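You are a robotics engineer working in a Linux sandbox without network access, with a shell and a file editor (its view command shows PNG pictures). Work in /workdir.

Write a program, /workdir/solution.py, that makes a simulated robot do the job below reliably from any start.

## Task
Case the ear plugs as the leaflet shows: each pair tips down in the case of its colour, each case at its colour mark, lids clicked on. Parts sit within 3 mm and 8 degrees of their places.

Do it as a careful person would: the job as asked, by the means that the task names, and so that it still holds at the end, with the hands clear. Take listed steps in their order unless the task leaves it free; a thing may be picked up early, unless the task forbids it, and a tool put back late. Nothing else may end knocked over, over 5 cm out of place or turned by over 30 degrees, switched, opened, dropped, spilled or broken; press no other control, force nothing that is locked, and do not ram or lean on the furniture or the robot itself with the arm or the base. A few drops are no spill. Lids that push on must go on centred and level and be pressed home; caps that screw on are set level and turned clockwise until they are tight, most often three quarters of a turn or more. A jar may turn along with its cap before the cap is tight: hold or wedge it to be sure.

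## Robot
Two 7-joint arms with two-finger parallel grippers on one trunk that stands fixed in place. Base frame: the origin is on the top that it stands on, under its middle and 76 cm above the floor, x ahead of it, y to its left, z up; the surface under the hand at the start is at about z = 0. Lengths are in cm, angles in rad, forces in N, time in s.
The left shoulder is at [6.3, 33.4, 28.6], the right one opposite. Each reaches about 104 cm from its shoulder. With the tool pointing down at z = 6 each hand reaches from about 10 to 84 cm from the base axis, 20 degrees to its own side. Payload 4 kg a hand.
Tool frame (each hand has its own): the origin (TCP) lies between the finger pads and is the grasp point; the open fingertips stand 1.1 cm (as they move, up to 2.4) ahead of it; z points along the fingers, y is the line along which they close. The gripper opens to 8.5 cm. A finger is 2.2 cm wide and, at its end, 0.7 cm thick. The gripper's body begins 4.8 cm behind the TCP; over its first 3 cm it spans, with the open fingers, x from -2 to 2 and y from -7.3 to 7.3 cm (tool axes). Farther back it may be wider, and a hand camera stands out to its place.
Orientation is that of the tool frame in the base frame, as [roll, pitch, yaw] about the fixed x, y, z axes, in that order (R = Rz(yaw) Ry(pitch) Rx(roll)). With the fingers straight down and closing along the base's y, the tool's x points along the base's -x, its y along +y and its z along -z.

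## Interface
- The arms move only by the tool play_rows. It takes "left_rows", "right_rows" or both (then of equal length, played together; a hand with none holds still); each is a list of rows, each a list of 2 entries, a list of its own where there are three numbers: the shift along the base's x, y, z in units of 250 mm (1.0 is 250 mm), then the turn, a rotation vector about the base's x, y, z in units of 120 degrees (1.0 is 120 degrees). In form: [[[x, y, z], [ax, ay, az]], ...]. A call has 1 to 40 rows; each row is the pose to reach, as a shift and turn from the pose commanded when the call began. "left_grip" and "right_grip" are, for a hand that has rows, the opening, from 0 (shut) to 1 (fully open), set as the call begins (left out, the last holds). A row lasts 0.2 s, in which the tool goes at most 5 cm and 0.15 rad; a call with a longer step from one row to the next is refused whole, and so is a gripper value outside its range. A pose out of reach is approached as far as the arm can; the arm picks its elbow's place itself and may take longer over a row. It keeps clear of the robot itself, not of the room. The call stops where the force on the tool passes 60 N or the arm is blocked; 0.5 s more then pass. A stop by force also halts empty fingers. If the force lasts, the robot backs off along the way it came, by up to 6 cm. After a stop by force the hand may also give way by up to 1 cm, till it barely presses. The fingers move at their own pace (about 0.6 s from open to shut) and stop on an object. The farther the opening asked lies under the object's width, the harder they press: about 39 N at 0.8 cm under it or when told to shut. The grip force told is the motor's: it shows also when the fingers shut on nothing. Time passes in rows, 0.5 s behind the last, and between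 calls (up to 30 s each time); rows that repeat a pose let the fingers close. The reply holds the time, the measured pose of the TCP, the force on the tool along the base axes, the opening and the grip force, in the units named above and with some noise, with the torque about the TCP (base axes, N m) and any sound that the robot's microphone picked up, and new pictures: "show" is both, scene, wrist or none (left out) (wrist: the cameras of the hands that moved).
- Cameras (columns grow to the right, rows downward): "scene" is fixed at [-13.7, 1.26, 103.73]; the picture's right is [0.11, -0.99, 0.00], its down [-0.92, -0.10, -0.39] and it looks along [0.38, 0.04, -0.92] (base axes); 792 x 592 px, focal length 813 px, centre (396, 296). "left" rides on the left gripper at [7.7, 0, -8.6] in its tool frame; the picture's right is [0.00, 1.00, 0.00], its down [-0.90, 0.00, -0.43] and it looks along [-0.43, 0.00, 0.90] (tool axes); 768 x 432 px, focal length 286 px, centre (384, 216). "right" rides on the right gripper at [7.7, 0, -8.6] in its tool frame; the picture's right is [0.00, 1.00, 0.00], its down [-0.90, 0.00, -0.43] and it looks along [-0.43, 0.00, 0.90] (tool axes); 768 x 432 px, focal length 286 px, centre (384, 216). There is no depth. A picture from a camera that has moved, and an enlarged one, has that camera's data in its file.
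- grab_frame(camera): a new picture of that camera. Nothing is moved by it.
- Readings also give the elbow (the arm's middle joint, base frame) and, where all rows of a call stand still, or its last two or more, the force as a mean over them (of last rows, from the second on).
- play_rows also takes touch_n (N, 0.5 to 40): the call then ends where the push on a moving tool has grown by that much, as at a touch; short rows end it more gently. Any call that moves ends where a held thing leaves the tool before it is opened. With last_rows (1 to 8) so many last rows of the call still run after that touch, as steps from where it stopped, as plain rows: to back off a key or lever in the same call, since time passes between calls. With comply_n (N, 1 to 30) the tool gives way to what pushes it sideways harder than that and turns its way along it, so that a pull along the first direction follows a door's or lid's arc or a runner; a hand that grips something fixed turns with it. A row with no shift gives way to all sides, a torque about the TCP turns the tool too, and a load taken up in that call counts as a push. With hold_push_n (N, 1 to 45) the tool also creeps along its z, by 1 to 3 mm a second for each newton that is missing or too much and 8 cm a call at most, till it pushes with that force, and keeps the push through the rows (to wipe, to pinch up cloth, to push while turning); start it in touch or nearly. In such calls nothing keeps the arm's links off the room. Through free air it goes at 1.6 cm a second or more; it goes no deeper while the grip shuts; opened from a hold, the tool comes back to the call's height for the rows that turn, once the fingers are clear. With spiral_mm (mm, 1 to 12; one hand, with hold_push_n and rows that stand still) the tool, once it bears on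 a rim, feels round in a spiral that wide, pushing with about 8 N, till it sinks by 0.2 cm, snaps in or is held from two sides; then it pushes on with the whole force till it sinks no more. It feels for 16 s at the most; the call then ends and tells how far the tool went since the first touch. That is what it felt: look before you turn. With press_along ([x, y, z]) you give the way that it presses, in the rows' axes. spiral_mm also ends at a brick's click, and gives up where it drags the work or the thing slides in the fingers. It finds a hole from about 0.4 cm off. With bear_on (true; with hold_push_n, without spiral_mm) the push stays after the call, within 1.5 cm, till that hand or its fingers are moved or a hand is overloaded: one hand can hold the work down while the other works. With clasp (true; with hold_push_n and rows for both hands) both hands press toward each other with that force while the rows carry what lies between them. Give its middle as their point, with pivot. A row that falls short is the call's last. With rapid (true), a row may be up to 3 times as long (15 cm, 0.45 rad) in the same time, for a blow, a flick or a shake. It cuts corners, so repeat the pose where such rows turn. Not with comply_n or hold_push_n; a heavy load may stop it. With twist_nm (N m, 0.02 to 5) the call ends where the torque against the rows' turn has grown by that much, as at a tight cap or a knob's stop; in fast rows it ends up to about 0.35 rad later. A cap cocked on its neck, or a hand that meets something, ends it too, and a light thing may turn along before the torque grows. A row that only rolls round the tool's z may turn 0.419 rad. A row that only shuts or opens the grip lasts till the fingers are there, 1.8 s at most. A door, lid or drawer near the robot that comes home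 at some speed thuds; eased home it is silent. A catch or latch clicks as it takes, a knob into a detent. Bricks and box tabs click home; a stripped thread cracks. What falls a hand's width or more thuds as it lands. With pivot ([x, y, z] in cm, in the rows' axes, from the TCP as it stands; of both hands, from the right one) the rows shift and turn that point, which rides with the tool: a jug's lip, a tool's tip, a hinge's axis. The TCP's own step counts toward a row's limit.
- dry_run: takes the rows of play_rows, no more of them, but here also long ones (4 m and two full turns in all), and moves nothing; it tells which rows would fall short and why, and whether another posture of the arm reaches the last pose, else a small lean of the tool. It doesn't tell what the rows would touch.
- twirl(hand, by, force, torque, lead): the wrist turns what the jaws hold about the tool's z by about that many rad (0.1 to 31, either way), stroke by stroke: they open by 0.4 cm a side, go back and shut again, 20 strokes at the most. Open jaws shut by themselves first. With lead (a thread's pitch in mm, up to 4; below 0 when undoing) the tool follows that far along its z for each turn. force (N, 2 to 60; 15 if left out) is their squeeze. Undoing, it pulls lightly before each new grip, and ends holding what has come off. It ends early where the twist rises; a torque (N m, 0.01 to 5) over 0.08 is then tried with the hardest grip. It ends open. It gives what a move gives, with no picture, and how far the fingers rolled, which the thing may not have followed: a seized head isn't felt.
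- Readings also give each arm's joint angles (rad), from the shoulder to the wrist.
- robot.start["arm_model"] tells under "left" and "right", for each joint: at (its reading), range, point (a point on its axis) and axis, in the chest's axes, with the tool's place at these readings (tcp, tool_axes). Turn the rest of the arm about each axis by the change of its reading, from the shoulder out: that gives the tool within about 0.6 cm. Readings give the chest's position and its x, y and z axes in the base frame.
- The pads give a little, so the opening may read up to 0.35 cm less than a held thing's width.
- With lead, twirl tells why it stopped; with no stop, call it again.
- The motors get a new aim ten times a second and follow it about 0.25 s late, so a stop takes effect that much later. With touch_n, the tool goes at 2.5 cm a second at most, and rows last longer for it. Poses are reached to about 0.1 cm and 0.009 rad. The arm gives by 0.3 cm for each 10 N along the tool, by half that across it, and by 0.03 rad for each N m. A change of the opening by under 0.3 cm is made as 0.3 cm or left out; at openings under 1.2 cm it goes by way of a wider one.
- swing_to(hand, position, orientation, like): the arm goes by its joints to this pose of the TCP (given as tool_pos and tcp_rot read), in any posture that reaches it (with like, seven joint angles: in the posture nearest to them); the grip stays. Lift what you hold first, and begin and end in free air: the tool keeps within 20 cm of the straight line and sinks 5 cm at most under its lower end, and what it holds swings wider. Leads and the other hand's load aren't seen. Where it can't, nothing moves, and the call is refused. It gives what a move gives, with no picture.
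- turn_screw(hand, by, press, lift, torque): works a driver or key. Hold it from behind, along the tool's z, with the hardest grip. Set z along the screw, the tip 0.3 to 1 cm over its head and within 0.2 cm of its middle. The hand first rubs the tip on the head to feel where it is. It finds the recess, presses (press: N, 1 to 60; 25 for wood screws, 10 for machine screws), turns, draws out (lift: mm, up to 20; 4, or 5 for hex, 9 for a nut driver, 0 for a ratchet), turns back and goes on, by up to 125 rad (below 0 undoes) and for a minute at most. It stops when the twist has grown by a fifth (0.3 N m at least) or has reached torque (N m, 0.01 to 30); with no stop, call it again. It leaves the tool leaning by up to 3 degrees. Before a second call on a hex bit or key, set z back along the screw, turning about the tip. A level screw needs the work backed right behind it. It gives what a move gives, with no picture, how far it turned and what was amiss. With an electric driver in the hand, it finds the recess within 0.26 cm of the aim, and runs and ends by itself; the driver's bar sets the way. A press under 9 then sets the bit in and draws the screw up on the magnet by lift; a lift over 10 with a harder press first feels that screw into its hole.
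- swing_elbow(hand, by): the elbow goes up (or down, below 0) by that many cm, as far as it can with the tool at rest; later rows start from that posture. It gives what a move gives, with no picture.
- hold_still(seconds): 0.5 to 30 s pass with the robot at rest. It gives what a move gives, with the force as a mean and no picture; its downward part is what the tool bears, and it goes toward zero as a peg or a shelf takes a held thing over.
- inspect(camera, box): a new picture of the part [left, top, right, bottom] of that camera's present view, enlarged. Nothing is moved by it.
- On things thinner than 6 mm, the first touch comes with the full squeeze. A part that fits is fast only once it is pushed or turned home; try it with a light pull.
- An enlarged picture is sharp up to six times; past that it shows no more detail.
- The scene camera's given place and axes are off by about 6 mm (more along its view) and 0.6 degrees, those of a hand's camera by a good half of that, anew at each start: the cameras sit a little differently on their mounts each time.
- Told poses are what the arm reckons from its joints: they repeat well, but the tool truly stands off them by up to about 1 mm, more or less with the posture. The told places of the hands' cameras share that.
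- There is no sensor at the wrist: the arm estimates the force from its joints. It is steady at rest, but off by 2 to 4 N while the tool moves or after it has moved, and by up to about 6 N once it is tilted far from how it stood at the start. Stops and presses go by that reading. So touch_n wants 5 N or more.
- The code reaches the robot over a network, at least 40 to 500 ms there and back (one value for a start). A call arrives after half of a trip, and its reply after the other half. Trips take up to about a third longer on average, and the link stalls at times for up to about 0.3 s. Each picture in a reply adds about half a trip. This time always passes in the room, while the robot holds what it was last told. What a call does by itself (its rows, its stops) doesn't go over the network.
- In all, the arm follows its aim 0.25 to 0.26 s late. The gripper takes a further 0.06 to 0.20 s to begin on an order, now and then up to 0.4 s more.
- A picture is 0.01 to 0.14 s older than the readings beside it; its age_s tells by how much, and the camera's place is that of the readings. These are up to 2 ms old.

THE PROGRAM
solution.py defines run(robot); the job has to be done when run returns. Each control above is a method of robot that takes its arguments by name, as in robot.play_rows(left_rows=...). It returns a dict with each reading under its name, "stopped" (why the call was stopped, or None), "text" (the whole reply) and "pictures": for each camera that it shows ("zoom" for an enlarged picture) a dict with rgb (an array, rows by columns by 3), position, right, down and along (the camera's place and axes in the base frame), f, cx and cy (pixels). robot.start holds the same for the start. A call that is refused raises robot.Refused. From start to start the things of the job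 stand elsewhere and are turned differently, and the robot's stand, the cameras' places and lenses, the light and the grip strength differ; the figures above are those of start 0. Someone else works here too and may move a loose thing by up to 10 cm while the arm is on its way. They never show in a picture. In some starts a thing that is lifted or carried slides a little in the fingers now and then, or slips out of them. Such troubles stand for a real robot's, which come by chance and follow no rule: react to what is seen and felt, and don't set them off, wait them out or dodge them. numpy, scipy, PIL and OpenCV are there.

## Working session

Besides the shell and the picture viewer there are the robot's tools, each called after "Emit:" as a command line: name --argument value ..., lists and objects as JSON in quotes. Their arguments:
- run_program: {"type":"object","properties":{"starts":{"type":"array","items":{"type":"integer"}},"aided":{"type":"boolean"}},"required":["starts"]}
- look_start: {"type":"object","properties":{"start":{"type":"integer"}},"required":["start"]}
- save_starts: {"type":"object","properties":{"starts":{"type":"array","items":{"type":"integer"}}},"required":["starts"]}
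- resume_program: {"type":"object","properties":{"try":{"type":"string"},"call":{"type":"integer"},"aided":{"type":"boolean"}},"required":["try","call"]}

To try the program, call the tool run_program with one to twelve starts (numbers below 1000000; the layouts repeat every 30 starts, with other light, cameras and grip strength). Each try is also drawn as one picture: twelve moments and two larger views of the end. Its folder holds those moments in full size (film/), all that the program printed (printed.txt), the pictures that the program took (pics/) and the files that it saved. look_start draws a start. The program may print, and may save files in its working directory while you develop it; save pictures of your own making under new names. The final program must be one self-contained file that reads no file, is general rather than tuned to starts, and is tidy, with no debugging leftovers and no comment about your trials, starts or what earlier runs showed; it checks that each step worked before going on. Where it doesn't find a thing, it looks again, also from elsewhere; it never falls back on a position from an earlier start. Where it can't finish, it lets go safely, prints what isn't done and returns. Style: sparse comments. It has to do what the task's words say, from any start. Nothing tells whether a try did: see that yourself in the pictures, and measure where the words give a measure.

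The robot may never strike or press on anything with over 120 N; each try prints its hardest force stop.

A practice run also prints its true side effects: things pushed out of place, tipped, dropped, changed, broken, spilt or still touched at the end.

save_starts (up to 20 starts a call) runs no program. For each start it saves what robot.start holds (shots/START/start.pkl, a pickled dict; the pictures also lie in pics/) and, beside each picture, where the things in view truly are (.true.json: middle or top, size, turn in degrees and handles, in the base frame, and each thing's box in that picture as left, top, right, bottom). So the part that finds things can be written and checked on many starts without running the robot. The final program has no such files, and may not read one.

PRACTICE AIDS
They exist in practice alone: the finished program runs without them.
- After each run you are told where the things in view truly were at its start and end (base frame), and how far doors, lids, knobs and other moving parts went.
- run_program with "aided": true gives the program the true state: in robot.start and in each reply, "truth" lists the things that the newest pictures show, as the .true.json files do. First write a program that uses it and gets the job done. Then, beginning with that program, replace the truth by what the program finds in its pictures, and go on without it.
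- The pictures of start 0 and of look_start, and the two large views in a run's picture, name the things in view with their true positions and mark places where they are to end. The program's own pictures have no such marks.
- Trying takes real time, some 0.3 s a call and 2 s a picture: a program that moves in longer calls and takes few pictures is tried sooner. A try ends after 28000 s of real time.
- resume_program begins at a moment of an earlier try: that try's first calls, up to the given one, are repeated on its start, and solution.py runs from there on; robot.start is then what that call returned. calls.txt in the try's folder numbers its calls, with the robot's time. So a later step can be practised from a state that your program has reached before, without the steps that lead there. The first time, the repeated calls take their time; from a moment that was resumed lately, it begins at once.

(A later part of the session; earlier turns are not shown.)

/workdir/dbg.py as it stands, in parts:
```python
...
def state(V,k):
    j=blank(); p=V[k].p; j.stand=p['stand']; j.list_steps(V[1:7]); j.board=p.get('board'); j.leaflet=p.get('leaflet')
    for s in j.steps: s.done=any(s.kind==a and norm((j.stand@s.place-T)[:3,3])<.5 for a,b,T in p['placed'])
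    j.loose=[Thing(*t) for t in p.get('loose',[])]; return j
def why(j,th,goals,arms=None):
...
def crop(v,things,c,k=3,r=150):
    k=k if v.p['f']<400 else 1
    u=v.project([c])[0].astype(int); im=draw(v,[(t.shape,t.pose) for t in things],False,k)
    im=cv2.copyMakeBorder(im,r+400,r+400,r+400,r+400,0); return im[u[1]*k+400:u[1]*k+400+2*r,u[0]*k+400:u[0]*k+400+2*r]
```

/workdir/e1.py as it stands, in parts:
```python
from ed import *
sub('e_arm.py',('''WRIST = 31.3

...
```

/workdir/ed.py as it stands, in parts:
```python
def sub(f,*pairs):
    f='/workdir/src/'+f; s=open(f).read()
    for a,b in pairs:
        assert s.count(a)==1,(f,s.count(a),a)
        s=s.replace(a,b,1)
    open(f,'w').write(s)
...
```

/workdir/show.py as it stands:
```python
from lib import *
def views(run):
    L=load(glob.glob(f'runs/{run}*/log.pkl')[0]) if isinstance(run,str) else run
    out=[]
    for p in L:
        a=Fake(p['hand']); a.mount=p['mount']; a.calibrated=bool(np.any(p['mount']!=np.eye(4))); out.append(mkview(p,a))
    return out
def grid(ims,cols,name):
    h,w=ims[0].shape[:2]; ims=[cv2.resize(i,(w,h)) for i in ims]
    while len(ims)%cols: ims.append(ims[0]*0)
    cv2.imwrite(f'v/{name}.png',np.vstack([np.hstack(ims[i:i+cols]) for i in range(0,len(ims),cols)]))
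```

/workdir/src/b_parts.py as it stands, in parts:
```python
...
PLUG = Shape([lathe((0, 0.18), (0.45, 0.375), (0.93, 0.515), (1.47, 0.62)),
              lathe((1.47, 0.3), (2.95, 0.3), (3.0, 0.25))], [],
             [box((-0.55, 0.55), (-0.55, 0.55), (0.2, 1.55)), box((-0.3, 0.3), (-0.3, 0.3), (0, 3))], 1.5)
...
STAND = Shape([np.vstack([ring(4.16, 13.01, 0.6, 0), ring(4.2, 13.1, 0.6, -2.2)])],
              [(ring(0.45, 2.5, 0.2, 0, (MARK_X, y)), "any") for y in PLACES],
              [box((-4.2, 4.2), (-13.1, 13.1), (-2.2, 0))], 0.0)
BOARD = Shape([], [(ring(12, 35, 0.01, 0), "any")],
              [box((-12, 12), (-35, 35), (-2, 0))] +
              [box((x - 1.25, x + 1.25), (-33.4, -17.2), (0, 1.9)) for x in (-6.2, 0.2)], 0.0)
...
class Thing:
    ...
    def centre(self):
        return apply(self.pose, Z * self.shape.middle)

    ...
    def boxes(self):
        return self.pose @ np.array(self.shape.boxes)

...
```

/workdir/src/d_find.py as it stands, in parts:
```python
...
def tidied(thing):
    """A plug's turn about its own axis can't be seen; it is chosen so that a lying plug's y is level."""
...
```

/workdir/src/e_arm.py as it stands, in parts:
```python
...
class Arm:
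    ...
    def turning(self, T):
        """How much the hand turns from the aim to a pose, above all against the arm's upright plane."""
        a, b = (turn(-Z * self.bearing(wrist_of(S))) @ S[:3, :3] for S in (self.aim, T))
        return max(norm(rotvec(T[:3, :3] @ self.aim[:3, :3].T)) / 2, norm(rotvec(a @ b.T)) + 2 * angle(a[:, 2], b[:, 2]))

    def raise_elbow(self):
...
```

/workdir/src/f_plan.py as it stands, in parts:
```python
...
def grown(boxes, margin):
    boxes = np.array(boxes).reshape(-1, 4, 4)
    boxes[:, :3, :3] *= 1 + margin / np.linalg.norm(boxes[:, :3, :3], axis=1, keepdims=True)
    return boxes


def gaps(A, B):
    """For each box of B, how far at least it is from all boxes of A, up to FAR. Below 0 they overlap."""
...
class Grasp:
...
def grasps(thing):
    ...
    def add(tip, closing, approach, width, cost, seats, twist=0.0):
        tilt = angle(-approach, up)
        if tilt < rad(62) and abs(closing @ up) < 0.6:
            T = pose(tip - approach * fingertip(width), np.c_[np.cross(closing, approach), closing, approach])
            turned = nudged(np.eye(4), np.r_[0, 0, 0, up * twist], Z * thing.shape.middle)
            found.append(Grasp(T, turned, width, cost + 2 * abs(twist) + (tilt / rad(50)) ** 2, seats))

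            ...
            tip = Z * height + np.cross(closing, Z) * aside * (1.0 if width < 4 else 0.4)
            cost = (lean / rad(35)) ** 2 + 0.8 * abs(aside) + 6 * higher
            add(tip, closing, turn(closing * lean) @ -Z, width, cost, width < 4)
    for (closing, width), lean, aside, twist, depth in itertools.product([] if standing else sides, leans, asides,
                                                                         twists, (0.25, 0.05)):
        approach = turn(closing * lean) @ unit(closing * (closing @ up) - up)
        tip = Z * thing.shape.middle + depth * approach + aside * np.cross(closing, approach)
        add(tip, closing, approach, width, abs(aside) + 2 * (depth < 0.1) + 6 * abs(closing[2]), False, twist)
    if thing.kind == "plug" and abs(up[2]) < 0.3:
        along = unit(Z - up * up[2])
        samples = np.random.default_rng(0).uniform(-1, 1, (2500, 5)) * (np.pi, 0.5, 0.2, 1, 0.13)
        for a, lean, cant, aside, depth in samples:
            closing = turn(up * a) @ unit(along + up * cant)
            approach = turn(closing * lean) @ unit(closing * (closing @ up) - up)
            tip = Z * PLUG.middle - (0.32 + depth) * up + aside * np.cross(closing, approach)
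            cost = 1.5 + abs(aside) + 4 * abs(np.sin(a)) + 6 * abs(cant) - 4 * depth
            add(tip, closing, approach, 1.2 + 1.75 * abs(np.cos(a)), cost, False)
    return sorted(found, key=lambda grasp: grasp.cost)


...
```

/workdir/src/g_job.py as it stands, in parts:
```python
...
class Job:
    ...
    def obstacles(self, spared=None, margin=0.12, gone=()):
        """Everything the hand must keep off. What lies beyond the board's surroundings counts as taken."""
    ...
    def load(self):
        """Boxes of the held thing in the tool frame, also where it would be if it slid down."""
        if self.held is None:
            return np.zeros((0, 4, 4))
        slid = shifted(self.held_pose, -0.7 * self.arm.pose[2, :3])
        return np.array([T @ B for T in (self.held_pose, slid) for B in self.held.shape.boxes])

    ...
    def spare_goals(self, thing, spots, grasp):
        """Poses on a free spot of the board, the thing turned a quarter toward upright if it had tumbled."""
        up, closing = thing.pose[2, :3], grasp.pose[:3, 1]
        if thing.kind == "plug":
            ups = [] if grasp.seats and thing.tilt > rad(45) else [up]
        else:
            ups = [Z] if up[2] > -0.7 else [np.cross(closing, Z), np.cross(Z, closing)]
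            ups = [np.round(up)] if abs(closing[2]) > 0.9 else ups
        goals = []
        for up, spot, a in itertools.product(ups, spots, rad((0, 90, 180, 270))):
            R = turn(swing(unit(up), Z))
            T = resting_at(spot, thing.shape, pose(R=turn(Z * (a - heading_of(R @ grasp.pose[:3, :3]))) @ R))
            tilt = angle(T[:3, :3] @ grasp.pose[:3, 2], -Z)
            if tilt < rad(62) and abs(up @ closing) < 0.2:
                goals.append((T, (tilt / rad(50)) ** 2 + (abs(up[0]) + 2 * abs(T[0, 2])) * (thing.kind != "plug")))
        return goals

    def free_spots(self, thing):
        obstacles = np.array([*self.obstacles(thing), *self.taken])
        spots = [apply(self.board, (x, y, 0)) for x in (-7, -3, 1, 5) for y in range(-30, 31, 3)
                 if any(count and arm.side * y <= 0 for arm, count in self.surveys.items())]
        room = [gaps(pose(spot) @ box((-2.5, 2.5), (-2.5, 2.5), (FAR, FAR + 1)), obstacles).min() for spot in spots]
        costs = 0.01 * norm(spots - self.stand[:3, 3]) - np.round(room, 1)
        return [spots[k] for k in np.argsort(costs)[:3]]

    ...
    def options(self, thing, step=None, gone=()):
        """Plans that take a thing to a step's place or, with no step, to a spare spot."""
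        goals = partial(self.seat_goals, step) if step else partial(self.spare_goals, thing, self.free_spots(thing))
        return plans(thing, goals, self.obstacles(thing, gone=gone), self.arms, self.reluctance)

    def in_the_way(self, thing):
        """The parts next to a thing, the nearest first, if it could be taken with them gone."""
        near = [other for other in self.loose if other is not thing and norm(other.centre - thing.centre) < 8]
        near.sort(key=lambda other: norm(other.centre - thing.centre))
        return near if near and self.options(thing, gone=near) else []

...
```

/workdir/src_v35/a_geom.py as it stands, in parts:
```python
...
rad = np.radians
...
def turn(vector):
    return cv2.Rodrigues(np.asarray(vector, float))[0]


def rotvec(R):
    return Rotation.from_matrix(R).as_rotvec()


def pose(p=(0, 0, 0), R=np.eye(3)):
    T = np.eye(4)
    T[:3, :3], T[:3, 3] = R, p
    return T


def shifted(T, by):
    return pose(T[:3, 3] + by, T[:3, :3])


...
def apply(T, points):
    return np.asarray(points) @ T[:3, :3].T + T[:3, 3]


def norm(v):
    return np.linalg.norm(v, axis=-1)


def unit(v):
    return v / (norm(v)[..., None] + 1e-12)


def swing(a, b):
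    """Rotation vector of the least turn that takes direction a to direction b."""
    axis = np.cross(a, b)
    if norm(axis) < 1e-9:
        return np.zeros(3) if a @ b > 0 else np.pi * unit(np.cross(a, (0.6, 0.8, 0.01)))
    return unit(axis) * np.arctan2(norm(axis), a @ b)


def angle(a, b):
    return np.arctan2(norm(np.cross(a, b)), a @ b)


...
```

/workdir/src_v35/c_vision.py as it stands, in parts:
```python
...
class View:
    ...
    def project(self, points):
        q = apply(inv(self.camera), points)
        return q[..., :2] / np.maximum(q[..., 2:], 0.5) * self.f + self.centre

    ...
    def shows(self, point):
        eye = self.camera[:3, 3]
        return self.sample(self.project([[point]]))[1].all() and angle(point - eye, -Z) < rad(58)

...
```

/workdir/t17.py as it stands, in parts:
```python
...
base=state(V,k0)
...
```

```bash
cd /workdir; sed -n 51,66p runs/040_start38/out.txt; cat > t23.py <<'E'
from dbg import *
L=load('runs/040_start38/log.pkl'); V=views(L)
ks=[i for i,p in enumerate(L) if p['call']>311]
k=ks[0]; j=state(V,k); j.surveys={a:1 for a in j.arms}; j.arm=j.arms[1]; j.arms[0].fence=j.stand[1,3]-32
th=[t for t in j.loose if t.name=='red plug'][0]
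print(th.pose.round(2), j.board.round(2))
for t in j.loose: print(t.name,t.centre.round(1),round(np.degrees(t.tilt)))
sp=j.free_spots(th)
why(j,th,lambda g:j.spare_goals(th,sp,g))
ims=[]
for i,v in enumerate(V):
    if 255<L[i]['call']<340 and v.shows(th.centre) and norm(v.project([th.centre])[0]-[384,216])<250: ims.append(crop(v,[th],th.centre,4,150))
print(len(ims))
ims=ims[:8]
while len(ims)%4: ims.append(ims[0]*0)
cv2.imwrite('v/a.png',np.vstack([np.hstack(ims[i:i+4]) for i in range(0,len(ims),4)])[...,::-1])
E
python3 t23.py
```

```text
[241 235s] == red plug
[244 235s]   plan left direct cost 1.8 open 2.0 at [ 23.  -37.5   2.4] head -270>-270 lean 10>10
[252 248s]   seen red plug [ 22.98 -37.58   2.4 ] tilt 0 sc 0.94 | err [ 0.08  0.02 -0.  ] ttilt 0 dyaw 0.0
[256 252s]   shut 0.52 [1.2, -1.4, 0.0]
[257 254s]     . play_rows [[0.2, -1.0, -2.1]] ['stopped in row 4 (left hand): the held thing left the tool; the commanded pose is now the measured one']
[257 254s]   FAIL the left arm didn't get there: stopped in row 4 (left hand): the held thing left the tool; the commanded pose is now the measured one w 0.0
[283 272s]   seen clear lid [41.63  9.71  2.14] tilt 0 sc 0.81 | err [0.13 0.01 0.04] ttilt 0 dyaw -0.0
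[283 272s] stock tp0.97 rp0.89 pp0.87 tp0.87 pp0.85 cl0.83 wp0.80 wp0.80 cl0.78 cl0.77 cl0.74 leaflet [17.1 13.6]
[283 272s]   FAIL the red plug can't be got at w 8.51
[311 296s] stock tp0.95 rp0.86 wp0.83 pp0.80 pp0.78 cl0.77 tp0.77 cl0.76 wp0.76 cl0.74 cl0.71 leaflet [17.1 13.6]
[311 296s]   FAIL the red plug can't be got at w 8.51
[339 321s]   seen clear lid [41.63  9.72  2.14] tilt 0 sc 0.80 | err [0.13 0.02 0.04] ttilt 0 dyaw -0.2
[339 321s] stock tp0.96 rp0.86 wp0.83 pp0.81 cl0.81 wp0.80 tp0.79 pp0.79 cl0.78 cl0.74 cl0.71 leaflet [17.1 13.6]
[339 321s]   FAIL the red plug can't be got at w 8.51
[366 344s]   seen clear lid [41.59  9.74  2.14] tilt 0 sc 0.82 | err [0.09 0.04 0.04] ttilt 0 dyaw 0.2
[366 344s] stock tp0.94 rp0.88 pp0.85 wp0.83 tp0.83 pp0.80 cl0.79 wp0.78 cl0.77 cl0.74 cl0.74 leaflet [17.1 13.6]
[[ 7.100e-01 -1.000e-02  7.000e-01  2.287e+01]
 [-1.000e-02  1.000e+00  3.000e-02 -3.754e+01]
 [-7.000e-01 -3.000e-02  7.100e-01  9.100e-01]
 [ 0.000e+00  0.000e+00  0.000e+00  1.000e+00]] [[ 1.    0.   -0.   32.54]
 [-0.    1.   -0.   -4.97]
 [ 0.    0.    1.    0.9 ]
 [ 0.    0.    0.    1.  ]]
teal plug [ 35.1 -40.8   1.5] 0
red plug [ 23.9 -37.5   2. ] 45
white plug [ 29.4 -37.3   2.4] 0
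purple plug [ 32.8 -28.2   2.5] 0
purple plug [ 24.8 -42.1   0.6] 80
clear lid [ 40.4 -18.2   2.2] 0
teal plug [ 24.2 -24.    2.4] 0
clear lid [40.4 -0.6  2.2] 0
white plug [ 24.4 -28.6   2.4] 0
clear lid [41.6  9.7  2.1] 0
clear lid [40.4 -9.4  2.1] 0
red plug [ 23.9 -37.5   2. ] 45 {'nogoal': 540, 'strain': 126, 'pick15/1': 34, 'pick15/0': 8}
11
```

View /workdir/v/a.png

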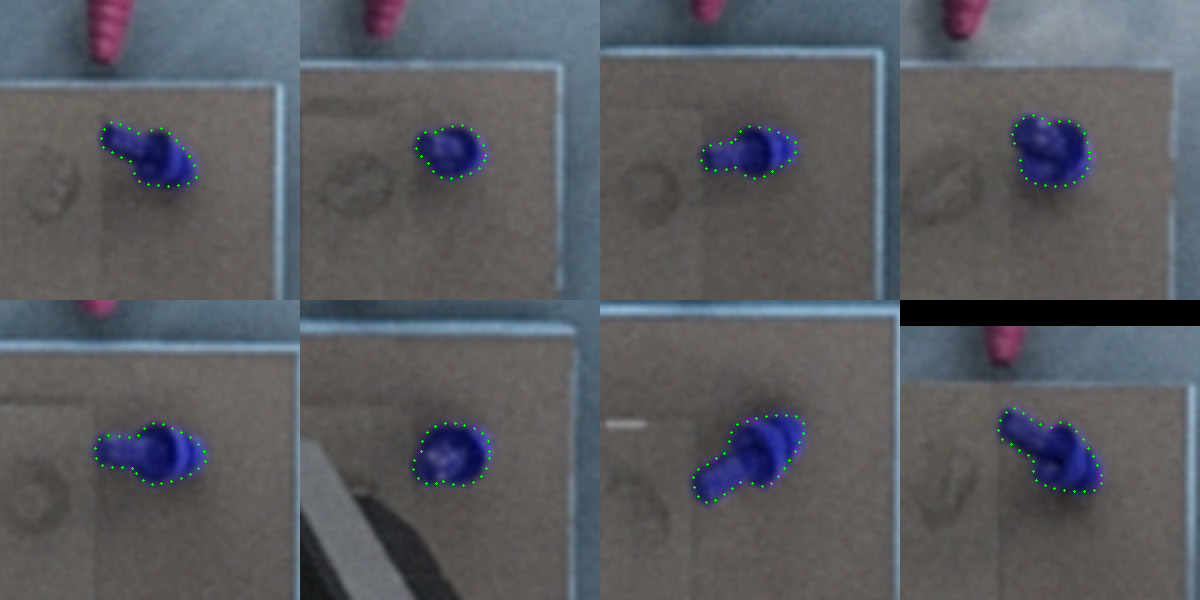

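```bash
cd /workdir; cat t17.py; cat t19.py; cat ed.py; cat mk.sh; nproc; sed -n '/^def tidied/,/^def /p' src/d_find.py; sed -n '/^def search/,$p' src/d_find.py
```

```text
from dbg import *
from multiprocessing import Pool
L=load('runs/029_start16/log.pkl'); V=views(L)
k0=[i for i,p in enumerate(L) if sum(t[0]=='plug' for t in p['loose'])==8 and len(p['placed'])==4][0]
base=state(V,k0)
def one(seed):
    rng=np.random.default_rng(seed)
    j=copy.copy(base); j.loose=[copy.deepcopy(t) for t in base.loose]; j.steps=copy.deepcopy(base.steps)
    j.surveys={a:1 for a in j.arms}; j.arm=j.arms[1]
    off=np.array([rng.choice([-5,0]),rng.choice([0,-5,-10]),0]); j.stand=shifted(j.stand,off); j.board=shifted(j.board,off); j.leaflet=shifted(j.leaflet,off)
    for t in j.loose: t.pose=shifted(t.pose,off)
    j.arms[0].fence=j.stand[1,3]-32
    n=rng.integers(8); steps=[s for s in j.steps if s.kind=='plug']
    for s in steps[:n+1]:
        j.loose.remove([t for t in j.loose if t.name==s.name][0])
    for s in steps[:n]: s.done=True
    st=steps[n]; ob=j.obstacles(None,0)
    while True:
        p=j.board[:3,3]+[rng.uniform(-17,8),rng.uniform(-42,-8),0]
        on=abs(p[0]-j.board[0,3])<12 and abs(p[1]-j.board[1,3])<35
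        R=turn(Z*rng.uniform(0,7))@turn(Y*rad(80))
        T=resting_at(np.r_[p[:2],j.board[2,3] if on else 0],PLUG,pose(R=R)); T=shifted(T,-Z*.05)
        th=Thing('plug',st.colour,T,0.9)
        B=grown(shifted(T,Z*.3)@np.array(PLUG.boxes),0)
        if gaps(B,ob).min()>0.0 and p[0]>11: break
    j.loose.append(th)
    r='direct' if j.options(th,st) else 'aside' if j.options(th) else 'neigh' if j.in_the_way(th) else 'none'
    return r,(th.centre-j.board[:3,3]).round(1),th.centre.round(1),round(np.degrees(np.arctan2(T[1,2],T[0,2]))),n
if __name__=='__main__':
    print([ (t.name,(t.centre-base.board[:3,3]).round(1).tolist()) for t in base.loose if t.kind=='plug'])
    t=time.time()
    with Pool(os.cpu_count()) as P: R=P.map(one,range(int(sys.argv[1])),1)
    print(collections.Counter(r[0] for r in R),time.time()-t)
    for r in R:
        if r[0] in('none','neigh'): print(*r)
from t17 import *
import t17
def pos(seed):
    class Stop(Exception): pass
    o=Job.options
    def f(j,th,*a,**k): raise Stop(th.centre)
    Job.options=f
    try: one(seed)
    except Stop as e: return e.args[0]
    finally: Job.options=o
if __name__=='__main__':
    want=np.array([[16.4,-41.6],[29.3,-34.7],[13.3,-35.3],[12.1,-30.5],[14.9,-36.4],[12.9,-33.6],[30,-27],[24.4,-41.9],[12.6,-39.3],[12.4,-32.3],[13.1,-34.3]])
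    seeds=[s for s in range(300) if norm(want-pos(s)[:2]).min()<.08]; print(seeds)
    with Pool(2) as P:
        for r in P.map(one,seeds,1): print(*r)
def sub(f,*pairs):
    f='/workdir/src/'+f; s=open(f).read()
    for a,b in pairs:
        assert s.count(a)==1,(f,s.count(a),a)
        s=s.replace(a,b,1)
    open(f,'w').write(s)
def between(f,a,b,new):
    f='/workdir/src/'+f; s=open(f).read(); i=s.index(a); j=s.index(b,i) if b else len(s)
    open(f,'w').write(s[:i]+new+s[j:])
#!/bin/bash
cd /workdir; if [ "$1" = final ]; then cat src/[a-w]_*.py > solution.py; else cat src/[a-w]_*.py src/x_debug.py > solution.py; fi; python3 -m pyflakes solution.py 2>/dev/null | head; python3 -c "import ast;ast.parse(open('solution.py').read())"; wc -l solution.py
2
def tidied(thing):
    """A plug's turn about its own axis can't be seen; it is chosen so that a lying plug's y is level."""
    if thing.kind == "plug":
        axis = thing.pose[:3, 2]
        twist = np.arctan2(axis[1], axis[0]) if thing.tilt > rad(45) else 0
        thing.pose = pose(thing.pose[:3, 3], turn(swing(Z, axis)) @ turn(Z * twist))
    return thing


def settled(thing, views):
def search(kind, colour, count, chart, views, floors, tumbled):
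    """Up to count things of one kind and colour, the best first. Floors are pairs of a height and an area."""
    pattern, radius, yaws = (plug_pattern, 1.5, [0]) if kind == "plug" else (box_pattern, 5, rad(np.arange(0, 180, 12)))
    levels = {"case": (1.7,), "plug": (0.6, 1.4, 2.2), "lid": (2.2,)}[kind]
    heights, allowed = zip(*[(floor + z, area) for floor, area in floors for z in levels])
    scans = []
    for z in heights:
        level = hull(chart, views, z, colour)
        level = np.clip(np.minimum(level, 4.2 - level) if kind == "lid" else level, 0, 1)
        scans.append(chart.scan(level, pattern, radius, yaws))
    scores, turns = np.moveaxis(np.array(scans), 1, 0)
    scores *= allowed & chart.inner(2)
    found = []
    for _ in range(count + 16):
        k, i, j = np.unravel_index(np.argmax(scores), scores.shape)
        if scores[k, i, j] < 0.25 or sum(thing.score > 0.7 for thing in found) >= count:
            break
        centre = np.r_[chart.xy[i, j], heights[k]]
        thing = recognise(kind, colour, centre, turns[k, i, j], [v for v in views if v.shows(centre)], tumbled)
        scores[:, norm(chart.xy - centre[:2]) < 0.65 * radius] = 0
        if thing.score > 0.45 and all(norm(thing.centre - other.centre) > 0.6 * radius for other in found):
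            found.append(thing)
            scores[:, chart.covered(thing.boxes, 0.3)] = 0
    return sorted(found, key=lambda thing: -thing.score)[:count]


def turned_over(T):
    """The pose of a case or lid that has the same outline the other way up."""
    return T @ pose(Z * 2 * CASE.middle, turn(X * np.pi))


def hole_contrast(T, views):
    """How much darker a case's holes show than the face round them; 1 if they are out of sight."""
    contrasts = []
    for view, x in itertools.product(views, (-HOLE_X, HOLE_X)):
        rgb, seen = view.sample(view.project([apply(T, circle(radius, 2.3, (x, 0))) for radius in (0.3, 1.0)]))
        if seen.mean() > 0.8:
            hole, face = np.median(rgb.sum(2), 1)
            contrasts.append(1 - hole / face)
    return max(contrasts, default=1)


def measure(thing, views):
    """The thing as close views show it. They tell its height poorly, so one that stood upright keeps it if it can."""
    refit = partial(fit, thing.shape, thing.pose, views, thing.colour, (0.6, 0.4, 0.25, 0.15, 0.1, 0.07))
    best = settled(Thing(thing.kind, thing.colour, *refit()), views)
    if thing.tilt < rad(1):
        level = Thing(thing.kind, thing.colour, *refit(FLAT))
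        best = level if level.score > max(0.75, best.score - 0.08) else best
    if best.score < (0.7 if best.tilt < rad(7) else 0.8):
        other = recognise(thing.kind, thing.colour, thing.centre, heading_of(thing.pose), views, True)
        best = max(best, other, key=lambda found: found.score)
    if thing.kind == "case" and abs(best.pose[2, 2]) > 0.9:
        upright = best.pose if best.pose[2, 2] > 0 else turned_over(best.pose)
        best.pose = upright if hole_contrast(upright, views) > 0.1 else turned_over(upright)
    elif thing.kind == "lid" and best.pose[:3, 2] @ thing.pose[:3, 2] < -0.5:
        best.pose = turned_over(best.pose)
    return best


def measure_held(thing, T, view):
    """The pose of a thing between the fingers, where it may have slid down or turned on the pads."""
    closing = view.tool[:3, 1]
    up = unit(Z - closing * closing[2])
    axes = np.c_[np.cross(closing, up), closing, up]
    centre = apply(T, Z * thing.shape.middle)
    reaches = (0.4, 0.25, 0.15, 0.1, 0.07)
    best, slid = (fit(thing.shape, shifted(T, -up * slide), [view], thing.colour, reaches,
                      (0.003, 0.05, 0.5, 1e-4, 1e-3, 1e-4), axes) for slide in (0, 0.5))
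    best = slid if slid[1] > max(0.4, best[1] + 0.05) else best
    if best[1] < 0.7 and thing.kind != "plug":
        for a in (0, 0.25, -0.25, 0.6, -0.6):
            start = nudged(best[0] if a == 0 else T, np.r_[0, 0, 0, closing * a], centre + up * 0.5)
            found = fit(thing.shape, start, [view], thing.colour, (0.6, *reaches),
                        (0.3, 0.05, 0.5, 1e-4, 0.2, 1e-4), axes)
            best = found if found[1] > best[1] + 0.12 else best
    return best[0]
```

```bash
cd /workdir; cat > t24.py <<'E'
from t17 import *
def lean(seed):
    rng=np.random.default_rng(seed)
    j=copy.copy(base); j.loose=[copy.deepcopy(t) for t in base.loose]; j.steps=copy.deepcopy(base.steps)
    j.surveys={a:1 for a in j.arms}; j.arm=j.arms[1]
    off=np.array([rng.choice([-5,0]),rng.choice([0,-5,-10]),0]); j.stand=shifted(j.stand,off); j.board=shifted(j.board,off); j.leaflet=shifted(j.leaflet,off)
    for t in j.loose: t.pose=shifted(t.pose,off)
    j.arms[0].fence=j.stand[1,3]-32
    n=rng.integers(8); steps=[s for s in j.steps if s.kind=='plug']
    for s in steps[:n+1]:
        j.loose.remove([t for t in j.loose if t.name==s.name][0])
    for s in steps[:n]: s.done=True
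    st=steps[n]; ob=j.obstacles(None,0)
    sup=[(j.board@BOARD.boxes[1],.9),(j.board@BOARD.boxes[2],.9)]*2+[(j.stand@STAND.boxes[0],.9),(j.board@BOARD.boxes[0],0)]
    while True:
        w=rng.integers(len(sup)); B,floor=sup[w]; half=norm(B[:3,:3].T); h=B[2,3]+half[2]-floor
        ax=0 if rng.uniform()<half[1]/(half[0]+half[1]) else 1; s=rng.choice([-1,1]); q=np.zeros(3); q[ax]=s; q[1-ax]=rng.uniform(-1,1); q[2]=1
        e=apply(B,q); out=s*unit(B[:3,ax]); t=rad(rng.uniform(10,70)); 
        if h/np.cos(t)+.3*np.tan(t)>3: continue
        o=turn(Z*rng.normal()*.3)@out
        axis=Z*np.cos(t)-o*np.sin(t); r=.3 if h/np.cos(t)>1.7 else .6
        foot=np.r_[(e+o*(h*np.tan(t)+(r+.03)/np.cos(t)))[:2],floor+.1]
        th=tidied(Thing('plug',st.colour,pose(foot,turn(swing(Z,axis))),.9))
        if w==5 and foot[1]>j.board[1,3]-10 or w==5 and foot[0]>j.board[0,3]+8: continue
        if gaps(grown(shifted(th.pose,Z*.3)@np.array(PLUG.boxes),-.15),ob).min()>0 and foot[0]>11: break
    j.loose.append(th)
    r='direct' if j.options(th,st) else 'aside' if j.options(th) else 'neigh' if j.in_the_way(th) else 'none'
    return r,seed,w,(th.centre-j.board[:3,3]).round(1),th.centre.round(1),round(np.degrees(th.tilt)),round(np.degrees(np.arctan2(axis[1],axis[0]))),n
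if __name__=='__main__':
    t=time.time()
    with Pool(2) as P: R=P.map(lean,range(int(sys.argv[1])),1)
    print(collections.Counter(r[0] for r in R),time.time()-t)
    for r in R:
        if r[0] in('none','neigh'): print(*r)
E
./mk.sh; timeout 560 python3 t24.py 200
```

```text
1694 solution.py
```

```bash
cd /workdir; export OMP_NUM_THREADS=1 OPENBLAS_NUM_THREADS=1; timeout 300 python3 t24.py 12
```

```text
Counter({'direct': 10, 'none': 2}) 41.10455250740051
none 5 4 [  2.1 -11.6   1.4] [ 34.5 -16.8   2.3] 33 171 0
none 9 4 [-6.4 14.3  1.3] [20.9  9.1  2.2] 36 -125 7
```

```bash
cd /workdir; python3 - <<'E'
from ed import *
sub('f_plan.py',('''    if thing.kind == "plug" and abs(up[2]) < 0.3:
''','''    if thing.kind == "plug" and abs(up[2]) < 0.98:
'''),('''4 * abs(np.sin(a)) + 6 * abs(cant) - 4 * depth
            add(tip, closing, approach, 1.2 + 1.75 * abs(np.cos(a)), cost, False)''','''3 * abs(np.sin(2 * a)) + 6 * abs(cant) - 4 * depth
            add(tip, closing, approach, 1.2 + 1.75 * abs(closing[2]), cost, False)'''))
sub('g_job.py',('grasp.seats and thing.tilt > rad(45)','grasp.seats and thing.tilt > rad(60)'))
sub('e_arm.py',('''        return max(norm(rotvec(T[:3, :3] @ self.aim[:3, :3].T)) / 2, norm(rotvec(a @ b.T)) + 2 * angle(a[:, 2], b[:, 2]))
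''','''        in_room = norm(rotvec(T[:3, :3] @ self.aim[:3, :3].T))
        return max(in_room / 2, norm(rotvec(a @ b.T)) + 2 * angle(a[:, 2], b[:, 2]))
'''))
E
./mk.sh; export OMP_NUM_THREADS=1 OPENBLAS_NUM_THREADS=1; python3 t23.py | tail -2; timeout 560 python3 t24.py 80
```

```text
1695 solution.py
red plug [ 23.9 -37.5   2. ] 45 {'strain': 1643, 'nogoal': 540, 'pick15/1': 436, 'pick15/0': 376, 'ok': 38, 'pick1/16': 29, 'pick1/13': 26, 'pick4/14': 19, 'pick1/14': 15, 'pick1/15': 14, 'pick4/13': 12, 'pick4/15': 10, 'pick2/16': 10, 'pick15/3': 10, 'pick1/17': 7, 'pick4/17': 6, 'pick2/15': 6, 'pick4/16': 4, 'pick15/2': 3, 'pick2/13': 2, 'pick14/1': 1, 'pick3/16': 1}
11
Counter({'direct': 68, 'aside': 12}) 274.60640144348145
```

Emit:
resume_program --try "040_start38" --call 257 --aided true

```text
start 38: the program crashed; ended at 254 s after 0 calls; force stops 0; side effects: none; picture: runs/041_start38/film.png
truly, at the start (base frame, cm): sample case middle [21.3, 22.4, 2.1], turned -105.0 degrees; sample ear plug middle [22.9, -37.6, 2.4], turned -108.0 degrees; sample ear plug middle [35.0, -20.6, 2.4], turned 0.0 degrees; sample case middle [34.7, 14.5, 2.1], turned -98.0 degrees; sample ear plug middle [24.1, -24.0, 2.4], turned 99.0 degrees; sample ear plug middle [35.0, -40.9, 1.5], turned -44.0 degrees; sample case middle [31.2, 22.6, 2.1], turned 48.0 degrees; sample ear plug middle [24.8, -42.2, 0.6], turned 170.0 degrees; sample ear plug middle [32.7, -28.2, 2.6], turned -90.0 degrees; sample case middle [24.5, 13.2, 2.1], turned 75.0 degrees; sample ear plug middle [24.3, -28.6, 2.4], turned 83.0 degrees; sample ear plug middle [29.3, -37.3, 2.4], turned -133.0 degrees; sample case lid middle [41.5, 9.7, 2.1], turned 122.0 degrees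; sample case lid middle [40.3, -0.6, 2.1], turned -96.0 degrees; sample case lid middle [40.3, -9.4, 2.1], turned -87.0 degrees; sample case lid middle [40.3, -18.2, 2.1], turned -92.0 degrees
truly, at the end (base frame, cm): sample ear plug middle [23.9, -37.5, 2.1], turned -99.0 degrees; sample case middle [30.5, -1.9, 3.5], turned -90.0 degrees; sample ear plug middle [24.1, -24.0, 2.4], turned 99.0 degrees; sample ear plug middle [35.0, -40.9, 1.5], turned -44.0 degrees; sample case middle [30.5, -8.1, 3.5], turned 90.0 degrees; sample ear plug middle [24.8, -42.2, 0.6], turned 170.0 degrees; sample ear plug middle [24.3, -28.6, 2.4], turned 83.0 degrees; sample ear plug middle [29.3, -37.3, 2.4], turned -133.0 degrees; sample case lid middle [41.5, 9.7, 2.1], turned 122.0 degrees; sample case lid middle [40.3, -0.6, 2.1], turned -96.0 degrees; sample case lid middle [40.3, -9.4, 2.1], turned -87.0 degrees; sample case lid middle [40.3, -18.2, 2.1], turned -92.0 degrees; right mouse button middle [44.8, -45.4, 2.5], slid to -0.0 (shut 0.0, open 0.1); mouse wheel middle [45.5, -46.6, 2.4], turned to -0.0 degrees (shut 0.0, open 360.0); left mouse button middle [46.6, -47.6, 2.5], slid to -0.0 (shut 0.0, open 0.1); computer mouse middle [47.4, -45.1, 1.7], turned -141.0 degrees
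truly, parts that move: right mouse button slides from 0 (shut) to 1 (open) mm: -0 at the start, -0 to -0 on the way, -0 at the end; mouse wheel turns from 0 (shut) to 360 (open) degrees: -0 at the start, -0 to -0 on the way, -0 at the end; left mouse button slides from 0 (shut) to 1 (open) mm: -0 at the start, -0 to -0 on the way, -0 at the end
Traceback (most recent call last):
  File "solution.py", line 1672, in run
    rng=np.random.default_rng(int(robot.start['pictures']['scene']['rgb'].sum())%100000)
                                  ~~~~~~~~~~~~~~~~~~~~~~~^^^^^^^^^
KeyError: 'scene'
```

```bash
cd /workdir; cat src/x_debug.py
```

```text
import pickle, sys, time, traceback
_run=run
MAXFAIL=16
FAULTS={'plug':0.0,'case':0.0,'lid':0.0}
def run(robot):
    log=[]; out=open('out.txt','w'); st={'trace':[],'truth':[], 'calls':0,'t':0}
    NAMES={'case':'sample case','plug':'sample ear plug','lid':'sample case lid'}
    def pr(*a): print(f"[{st['calls']} {st['t']:.0f}s]",*a,file=out,flush=True)
    class Spy:
        start=robot.start; Refused=robot.Refused
        def __getattr__(s,n):
            def call(**k):
                r=getattr(robot,n)(**k); st['calls']+=1; st['t']=r.get('time',st['t']) or st['t']
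                if n in('grab_frame','inspect'):
                    st['pic']=next(iter(r['pictures'].values())); st['truth']=r.get('truth') or []
                else:
                    extra=[l[:230] for l in r['text'].split('\n') if l and 'joints allow' not in l and 'stops so far' not in l and not l.startswith(('left_','right_','chest','time','truth','head'))]
                    if n=='play_rows' and st.get('job'): st['trace'].append((st['calls'],sys._getframe(3).f_code.co_name,sys._getframe(4).f_code.co_name,st['job'].arm and st['job'].arm.aim.copy(),{a:b for a,b in r.items() if a.endswith(('tool_pos','elbow'))},{a:b[-1] for a,b in k.items() if a.endswith('rows')},r['stopped']))
                    if n=='dry_run': extra=[l for l in extra if 'every row is in reach' not in l][:1]
                    if extra: pr('    .',n,[r.get(h+'_contact_force') for h in('left','right') if h+'_rows' in k],extra)
                return r
            return call
    def tr(th):
        ts=[t for t in st['truth'] if t['name']==NAMES[th.kind]]
        s=f"{th.name} {th.centre.round(2)} tilt {np.degrees(th.tilt):.0f} sc {th.score:.2f}"
        if not ts: return s
        t=min(ts,key=lambda t:norm(th.centre-t['centre']))
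        dy=(np.degrees(heading_of(th.pose))-t['yaw']+90)%180-90 if th.kind!='plug' else 0
        return s+f" | err {(th.centre-t['centre']).round(2)} ttilt {t['tilt']} dyaw {dy:.1f}"
    def wrap(o,n,after=None,before=None):
        f=getattr(o,n) if not isinstance(o,dict) else o[n]
        def g(*a,**k):
            if before: before(*a,**k)
            r=f(*a,**k)
            if after: after(r,*a,**k)
            return r
        setattr(o,n,g) if not isinstance(o,dict) else o.__setitem__(n,g)
    G=Job.work.__globals__
    def looked(v,arm,*a,**k):
        p=dict(st['pic']); f=sys._getframe(2)
        while f.f_code.co_name in('g','<listcomp>','<lambda>'): f=f.f_back
        job=st.get('job'); step=st.get('step')
        p.update(name=f.f_code.co_name,hand=arm.name,tool=arm.pose.copy(),opening=arm.opening,truth=st['truth'],call=st['calls'],mount=arm.mount.copy(),
                 stand=None if job.stand is None else job.stand.copy(),step=step and (step.kind,step.colour,step.place),
                 held=job.held and (job.held.kind,job.held.colour,job.held_pose.copy()),thing=st.get('thing') and (st['thing'].kind,st['thing'].colour,st['thing'].pose.copy()),
                 placed=[(t.kind,t.colour,t.pose) for t in job.placed()],loose=[(t.kind,t.colour,t.pose.copy(),t.score) for t in job.loose],board=job.board,leaflet=job.leaflet)
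        p['png']=cv2.imencode('.png',p.pop('rgb'))[1]; log.append(p); st.setdefault('alltruth',[]).extend(st['truth'])
    wrap(Arm,'look',looked)
    wrap(Job,'work',before=lambda job:st.update(job=job))
    wrap(Job,'carry_out',before=lambda job,s:(st.update(step=s),pr('==',s.case,s.kind)))
    wrap(Job,'line_up',before=lambda job,p:st.update(thing=p.thing),after=lambda r,*a:r or pr('  replan'))
    wrap(G,'calibrate',lambda r,arm,*a:pr('cal',arm.name,r[0][:3,3].round(2),round(r[1],2),arm.mount[:3,3].round(2),rotvec(arm.mount[:3,:3]).round(3)))
    def stock(r,job,*a):
        st['truth']=st.pop('alltruth',[])[::-1]
        pr('stock',' '.join(f'{t.colour[0]}{t.kind[0]}{t.score:.2f}' for t in job.loose), 'leaflet',None if job.leaflet is None else (job.leaflet-job.stand)[:2,3].round(1))
    wrap(Job,'take_stock',stock)
    def chosen(r,job,s,**k):
        p=r[0]; a=p.arm.split(p.pick); b=p.arm.split(p.goal@p.grasp.pose)
        pr('  plan',p.arm.name,'direct' if r[1] else 'ASIDE',f'cost {p.cost:.1f} open {p.opening:.1f} at',p.thing.centre.round(1),f'head {np.degrees(a[3]):.0f}>{np.degrees(b[3]):.0f} lean {np.degrees(norm(a[4:])):.0f}>{np.degrees(norm(b[4:])):.0f}')
    wrap(Job,'choose',chosen)
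    wrap(G,'measure',lambda r,*a:pr('  seen',tr(r)))
    def held(r,th,T,v):
        pr('  held',tr(Thing(th.kind,th.colour,r,agreement(th.shape,r,[v],th.colour))),'moved',(r-T)[:3,3].round(2),'w',v.arm.opening)
    wrap(G,'measure_held',held)
    wrap(Job,'lower',lambda r,job,T,past:pr(f'  lower short {job.height_over(T):.2f} off',(job.arm.pose@job.held_pose-T)[:2,3].round(2),'stand',job.stand[:2,3].round(2)))
    wrap(Job,'send_home',lambda r,job,k,T,a:pr(f'  home {r} {job.height_over(T):.2f} off',(job.arm.pose@job.held_pose-T)[:2,3].round(2)))
    wrap(Job,'press_lid',lambda r,job,T:pr(f'  pressed {job.arm.clicked} {r:.2f}'))
    wrap(Arm,'press',before=lambda arm,f:pr(f'  press {f} from z {arm.pose[2,3]:.2f}'))
    wrap(G,'fit',lambda r,*a,**k:st.update(fit=r))
    wrap(Job,'sits',lambda r,job,s,*a:pr('  sits',r,(st['fit'][0]-job.stand@s.place)[:2,3].round(2),tr(Thing(s.kind,s.colour,job.stand@s.place,st['fit'][1]))))
    wrap(Job,'check_stand',lambda r,job:pr('  stand',(st['fit'][0]-job.stand)[:2,3].round(2) if norm((st['fit'][0]-job.stand)[:3,3])<1 else 'unseen',round(st['fit'][1],2)))
    def failed(job):
        pr('  FAIL',sys.exc_info()[1],'w',job.arm.opening); st['fails']=st.get('fails',0)+1
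        if st['fails']>MAXFAIL: raise RuntimeError('too many failures')
    wrap(Job,'recover',before=failed)
    rng=np.random.default_rng(int(robot.start['pictures']['scene']['rgb'].sum())%100000)
    def fault(job,step,plan):
        if rng.random()<FAULTS[step.kind] and st.setdefault(step.kind,0)<(4 if step.kind=='plug' else 1):
            st[step.kind]+=1; arm=job.arm; u=rng.random()
            a,b=arm.aim[:3,3],(plan.goal@plan.grasp.pose)[:3,3]; p=a+(b-a)*min(1,1.15*rng.random()**.6)+np.r_[rng.normal(0,.5,2),0]
            if step.kind=='plug' and u<0.15 and arm.side>0: p=apply(job.board,(rng.uniform(-4.5,-1.5),rng.uniform(-31,-19),0))
            T=pose((p[0],p[1],max(a[2],b[2]+3)),arm.aim[:3,:3])
            try: job.travel(T)
            except Failed: return
            pr('  INJECT at',T[:3,3].round(1)); arm.grip(arm.opening+1); arm.move(shifted(arm.aim,Z*2.5)); arm.grip(0)
            raise Failed('injected')
    wrap(Job,'put_in',before=fault)
    wrap(Arm,'grip',lambda r,arm,o:o==0 and pr('  shut',arm.opening,arm.reply[arm.name+'_contact_force']))
    work=Job.work
    def traced(job):
        try: work(job)
        except Exception as e:
            pr(traceback.format_exc()[-900:] if 'too many' not in str(e) else 'ABORT'); raise
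    Job.work=traced
    t0=time.process_time()
    try: _run(Spy())
    except Exception as e: pr(traceback.format_exc()[-900:] if 'too many' not in str(e) else 'ABORT'); print('CRASH')
    finally:
        pr('cpu',round(time.process_time()-t0)); pickle.dump(log,open('log.pkl','wb')); pickle.dump(st['trace'],open('trace.pkl','wb'))
```

```bash
cd /workdir; rm -rf runs/*/pics; df -h . | tail -1; cat sm.py; cat fs.py; cat t20.py t21.py
```

```text
/dev/vda        252G  8.0G   74G  10% /
# sm.py RUNPREFIX: short summary of runs
import sys,glob,re,numpy as np
for d in sorted(glob.glob(f'runs/{sys.argv[1]}*')):
    L=open(d+'/out.txt').read().split('\n'); print('##',d.split('/')[1],L[-2][:40]); step=''
    for l in L:
        m=re.match(r'\[(\d+) \d+s\] +(.*)',l)
        if not m:
            if l: print('     ',l[:150])
            continue
        c,t=m.groups(); show=False
        if t.startswith('=='): step=t[3:]; continue
        e=re.search(r'err \[(.*?)\]',t); e=np.array(e.group(1).split(),float) if e else np.zeros(3)
        sc=re.search(r'sc (\S+)',t); sc=float(sc.group(1)) if sc else 1
        if t.startswith(('FAIL','replan','ABORT','Trace')): show=True
        elif t.startswith('plan'): show='ASIDE' in t or float(re.search(r'cost (\S+)',t).group(1))>4
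        elif t.startswith('seen'): show=abs(e).max()>.25 or sc<.7
        elif t.startswith('held'):
            mv=np.array(re.search(r'moved \[(.*?)\]',t).group(1).split(),float); show=abs(e[:2]).max()>.2 or abs(e[2])>.33 or abs(mv).max()>.27 or sc<(.3 if 'plug' in t else .65)
        elif t.startswith('lower'): show=float(t.split()[2])>(.5 if 'lid' in step else .65 if 'case' in step else .2)
        elif t.startswith('home'): show='False' in t or abs(np.array(re.search(r'\[(.*?)\]',t).group(1).split(),float)).max()>.2
        elif t.startswith('sits'): show='False' in t or abs(e).max()>.25 or sc<(.8 if 'plug' in step else .55)
        elif t.startswith('stand'): show='unseen' not in t and (float(t.split()[-1])<.55 or abs(np.array(re.search(r'\[(.*?)\]',t).group(1).split(),float)).max()>.2)
        elif t.startswith('cal'): show=float(re.search(r'\] (\S+) \[',t).group(1))<.8
        elif t.startswith('.'): show='dry_run' not in t and not ('plug' not in step and ('as much as was asked' in t or 'it sank' in t or 'snap' in t))
        if show: print(f' {c} {step}:',re.sub(r'; the commanded.*|play_rows','',re.sub(r' +',' ',t)).replace('the force on the tool changed by as much as was asked','touch')[:170])
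import sys,glob,re
for d in sorted(glob.glob(f'runs/{sys.argv[1]}_start*')):
    print('##',d[5:])
    last=None
    for l in open(d+'/out.txt'):
        l=l.rstrip()
        if 'injected' in l: continue
        if re.search(r'INJECT|FAIL|ASIDE|leant|passed its limit|Traceback|Error|ABORT|sits False|home False',l):
            l=re.sub(r' \d+s\] +',' ',l)[1:]; l=re.sub(r' head .*| \| err.*| cost \S+','',l); key=re.sub(r'^\d+ | w [\d.]+$','',l)
            if key!=last: print(l[:110])
            last=key
from lib import *
D=[]
for f in glob.glob('/workdir/runs/0[23]*_start*/trace.pkl'):
    for t in pickle.load(open(f,'rb')):
        h=list(t[5])[0].split('_')[0]
        if t[3] is None or h+'_elbow' not in t[4]: continue
        # aim logged before the call's update: pair the next entry's aim with this reading
        D.append((f.split('/')[3],t[0],h,t[3],np.array(t[4][h+'_tool_pos']),np.array(t[4][h+'_elbow'])))
R=[]
for a,b in zip(D,D[1:]):
    if a[0]==b[0] and a[2]==b[2] and norm(b[3][:3,3]-a[4])<.5: R.append((a[0],a[1],a[2],b[3],a[5]))
pickle.dump(R,open('elb.pkl','wb')); print(len(D),len(R))
from lib import *
R=pickle.load(open('elb.pkl','rb'))
def feats(h,T,e):
    side=1 if h=='left' else -1; S=np.array([6.3,33.4*side,28.6]); W=wrist_of(T)
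    u=unit(W-S); up=unit(Z-u*u[2]); lat=np.cross(up,u); v=e-S
    sw=np.degrees(np.arctan2(v@lat,v@up))   # + = toward the arm's left
    lean=-T[:3,2]
    return sw,np.degrees(np.arcsin(lean@lat)),np.degrees(np.arctan2(lean@u,lean@up)),norm(W-S),norm(v),norm(W-e),np.degrees(angle(W-e,T[:3,2]))
if __name__=='__main__':
  for h in ('right','left'):
    r=[x for x in R if x[2]==h]; F=np.array([feats(*x[2:]) for x in r]); E=np.array([x[4] for x in r])
    print(h,len(r),'upper',F[:,4].mean().round(1),'fore',F[:,5].mean().round(1),'min z',E[:,2].min(),'| rows: side lean; cols: fore lean <-20,-20..0,0..20,20..40,>40; cell min/max swivel')
    for lo in range(-60,60,15):
        out=[]
        for a,b in ((-99,-20),(-20,0),(0,20),(20,40),(40,99)):
            m=(F[:,1]>=lo)&(F[:,1]<lo+15)&(F[:,2]>=a)&(F[:,2]<b)
            out.append(f'{F[m,0].min():4.0f}/{F[m,0].max():4.0f}' if m.any() else ' '*9)
        print(f'{lo:4d}',' | '.join(out))
```

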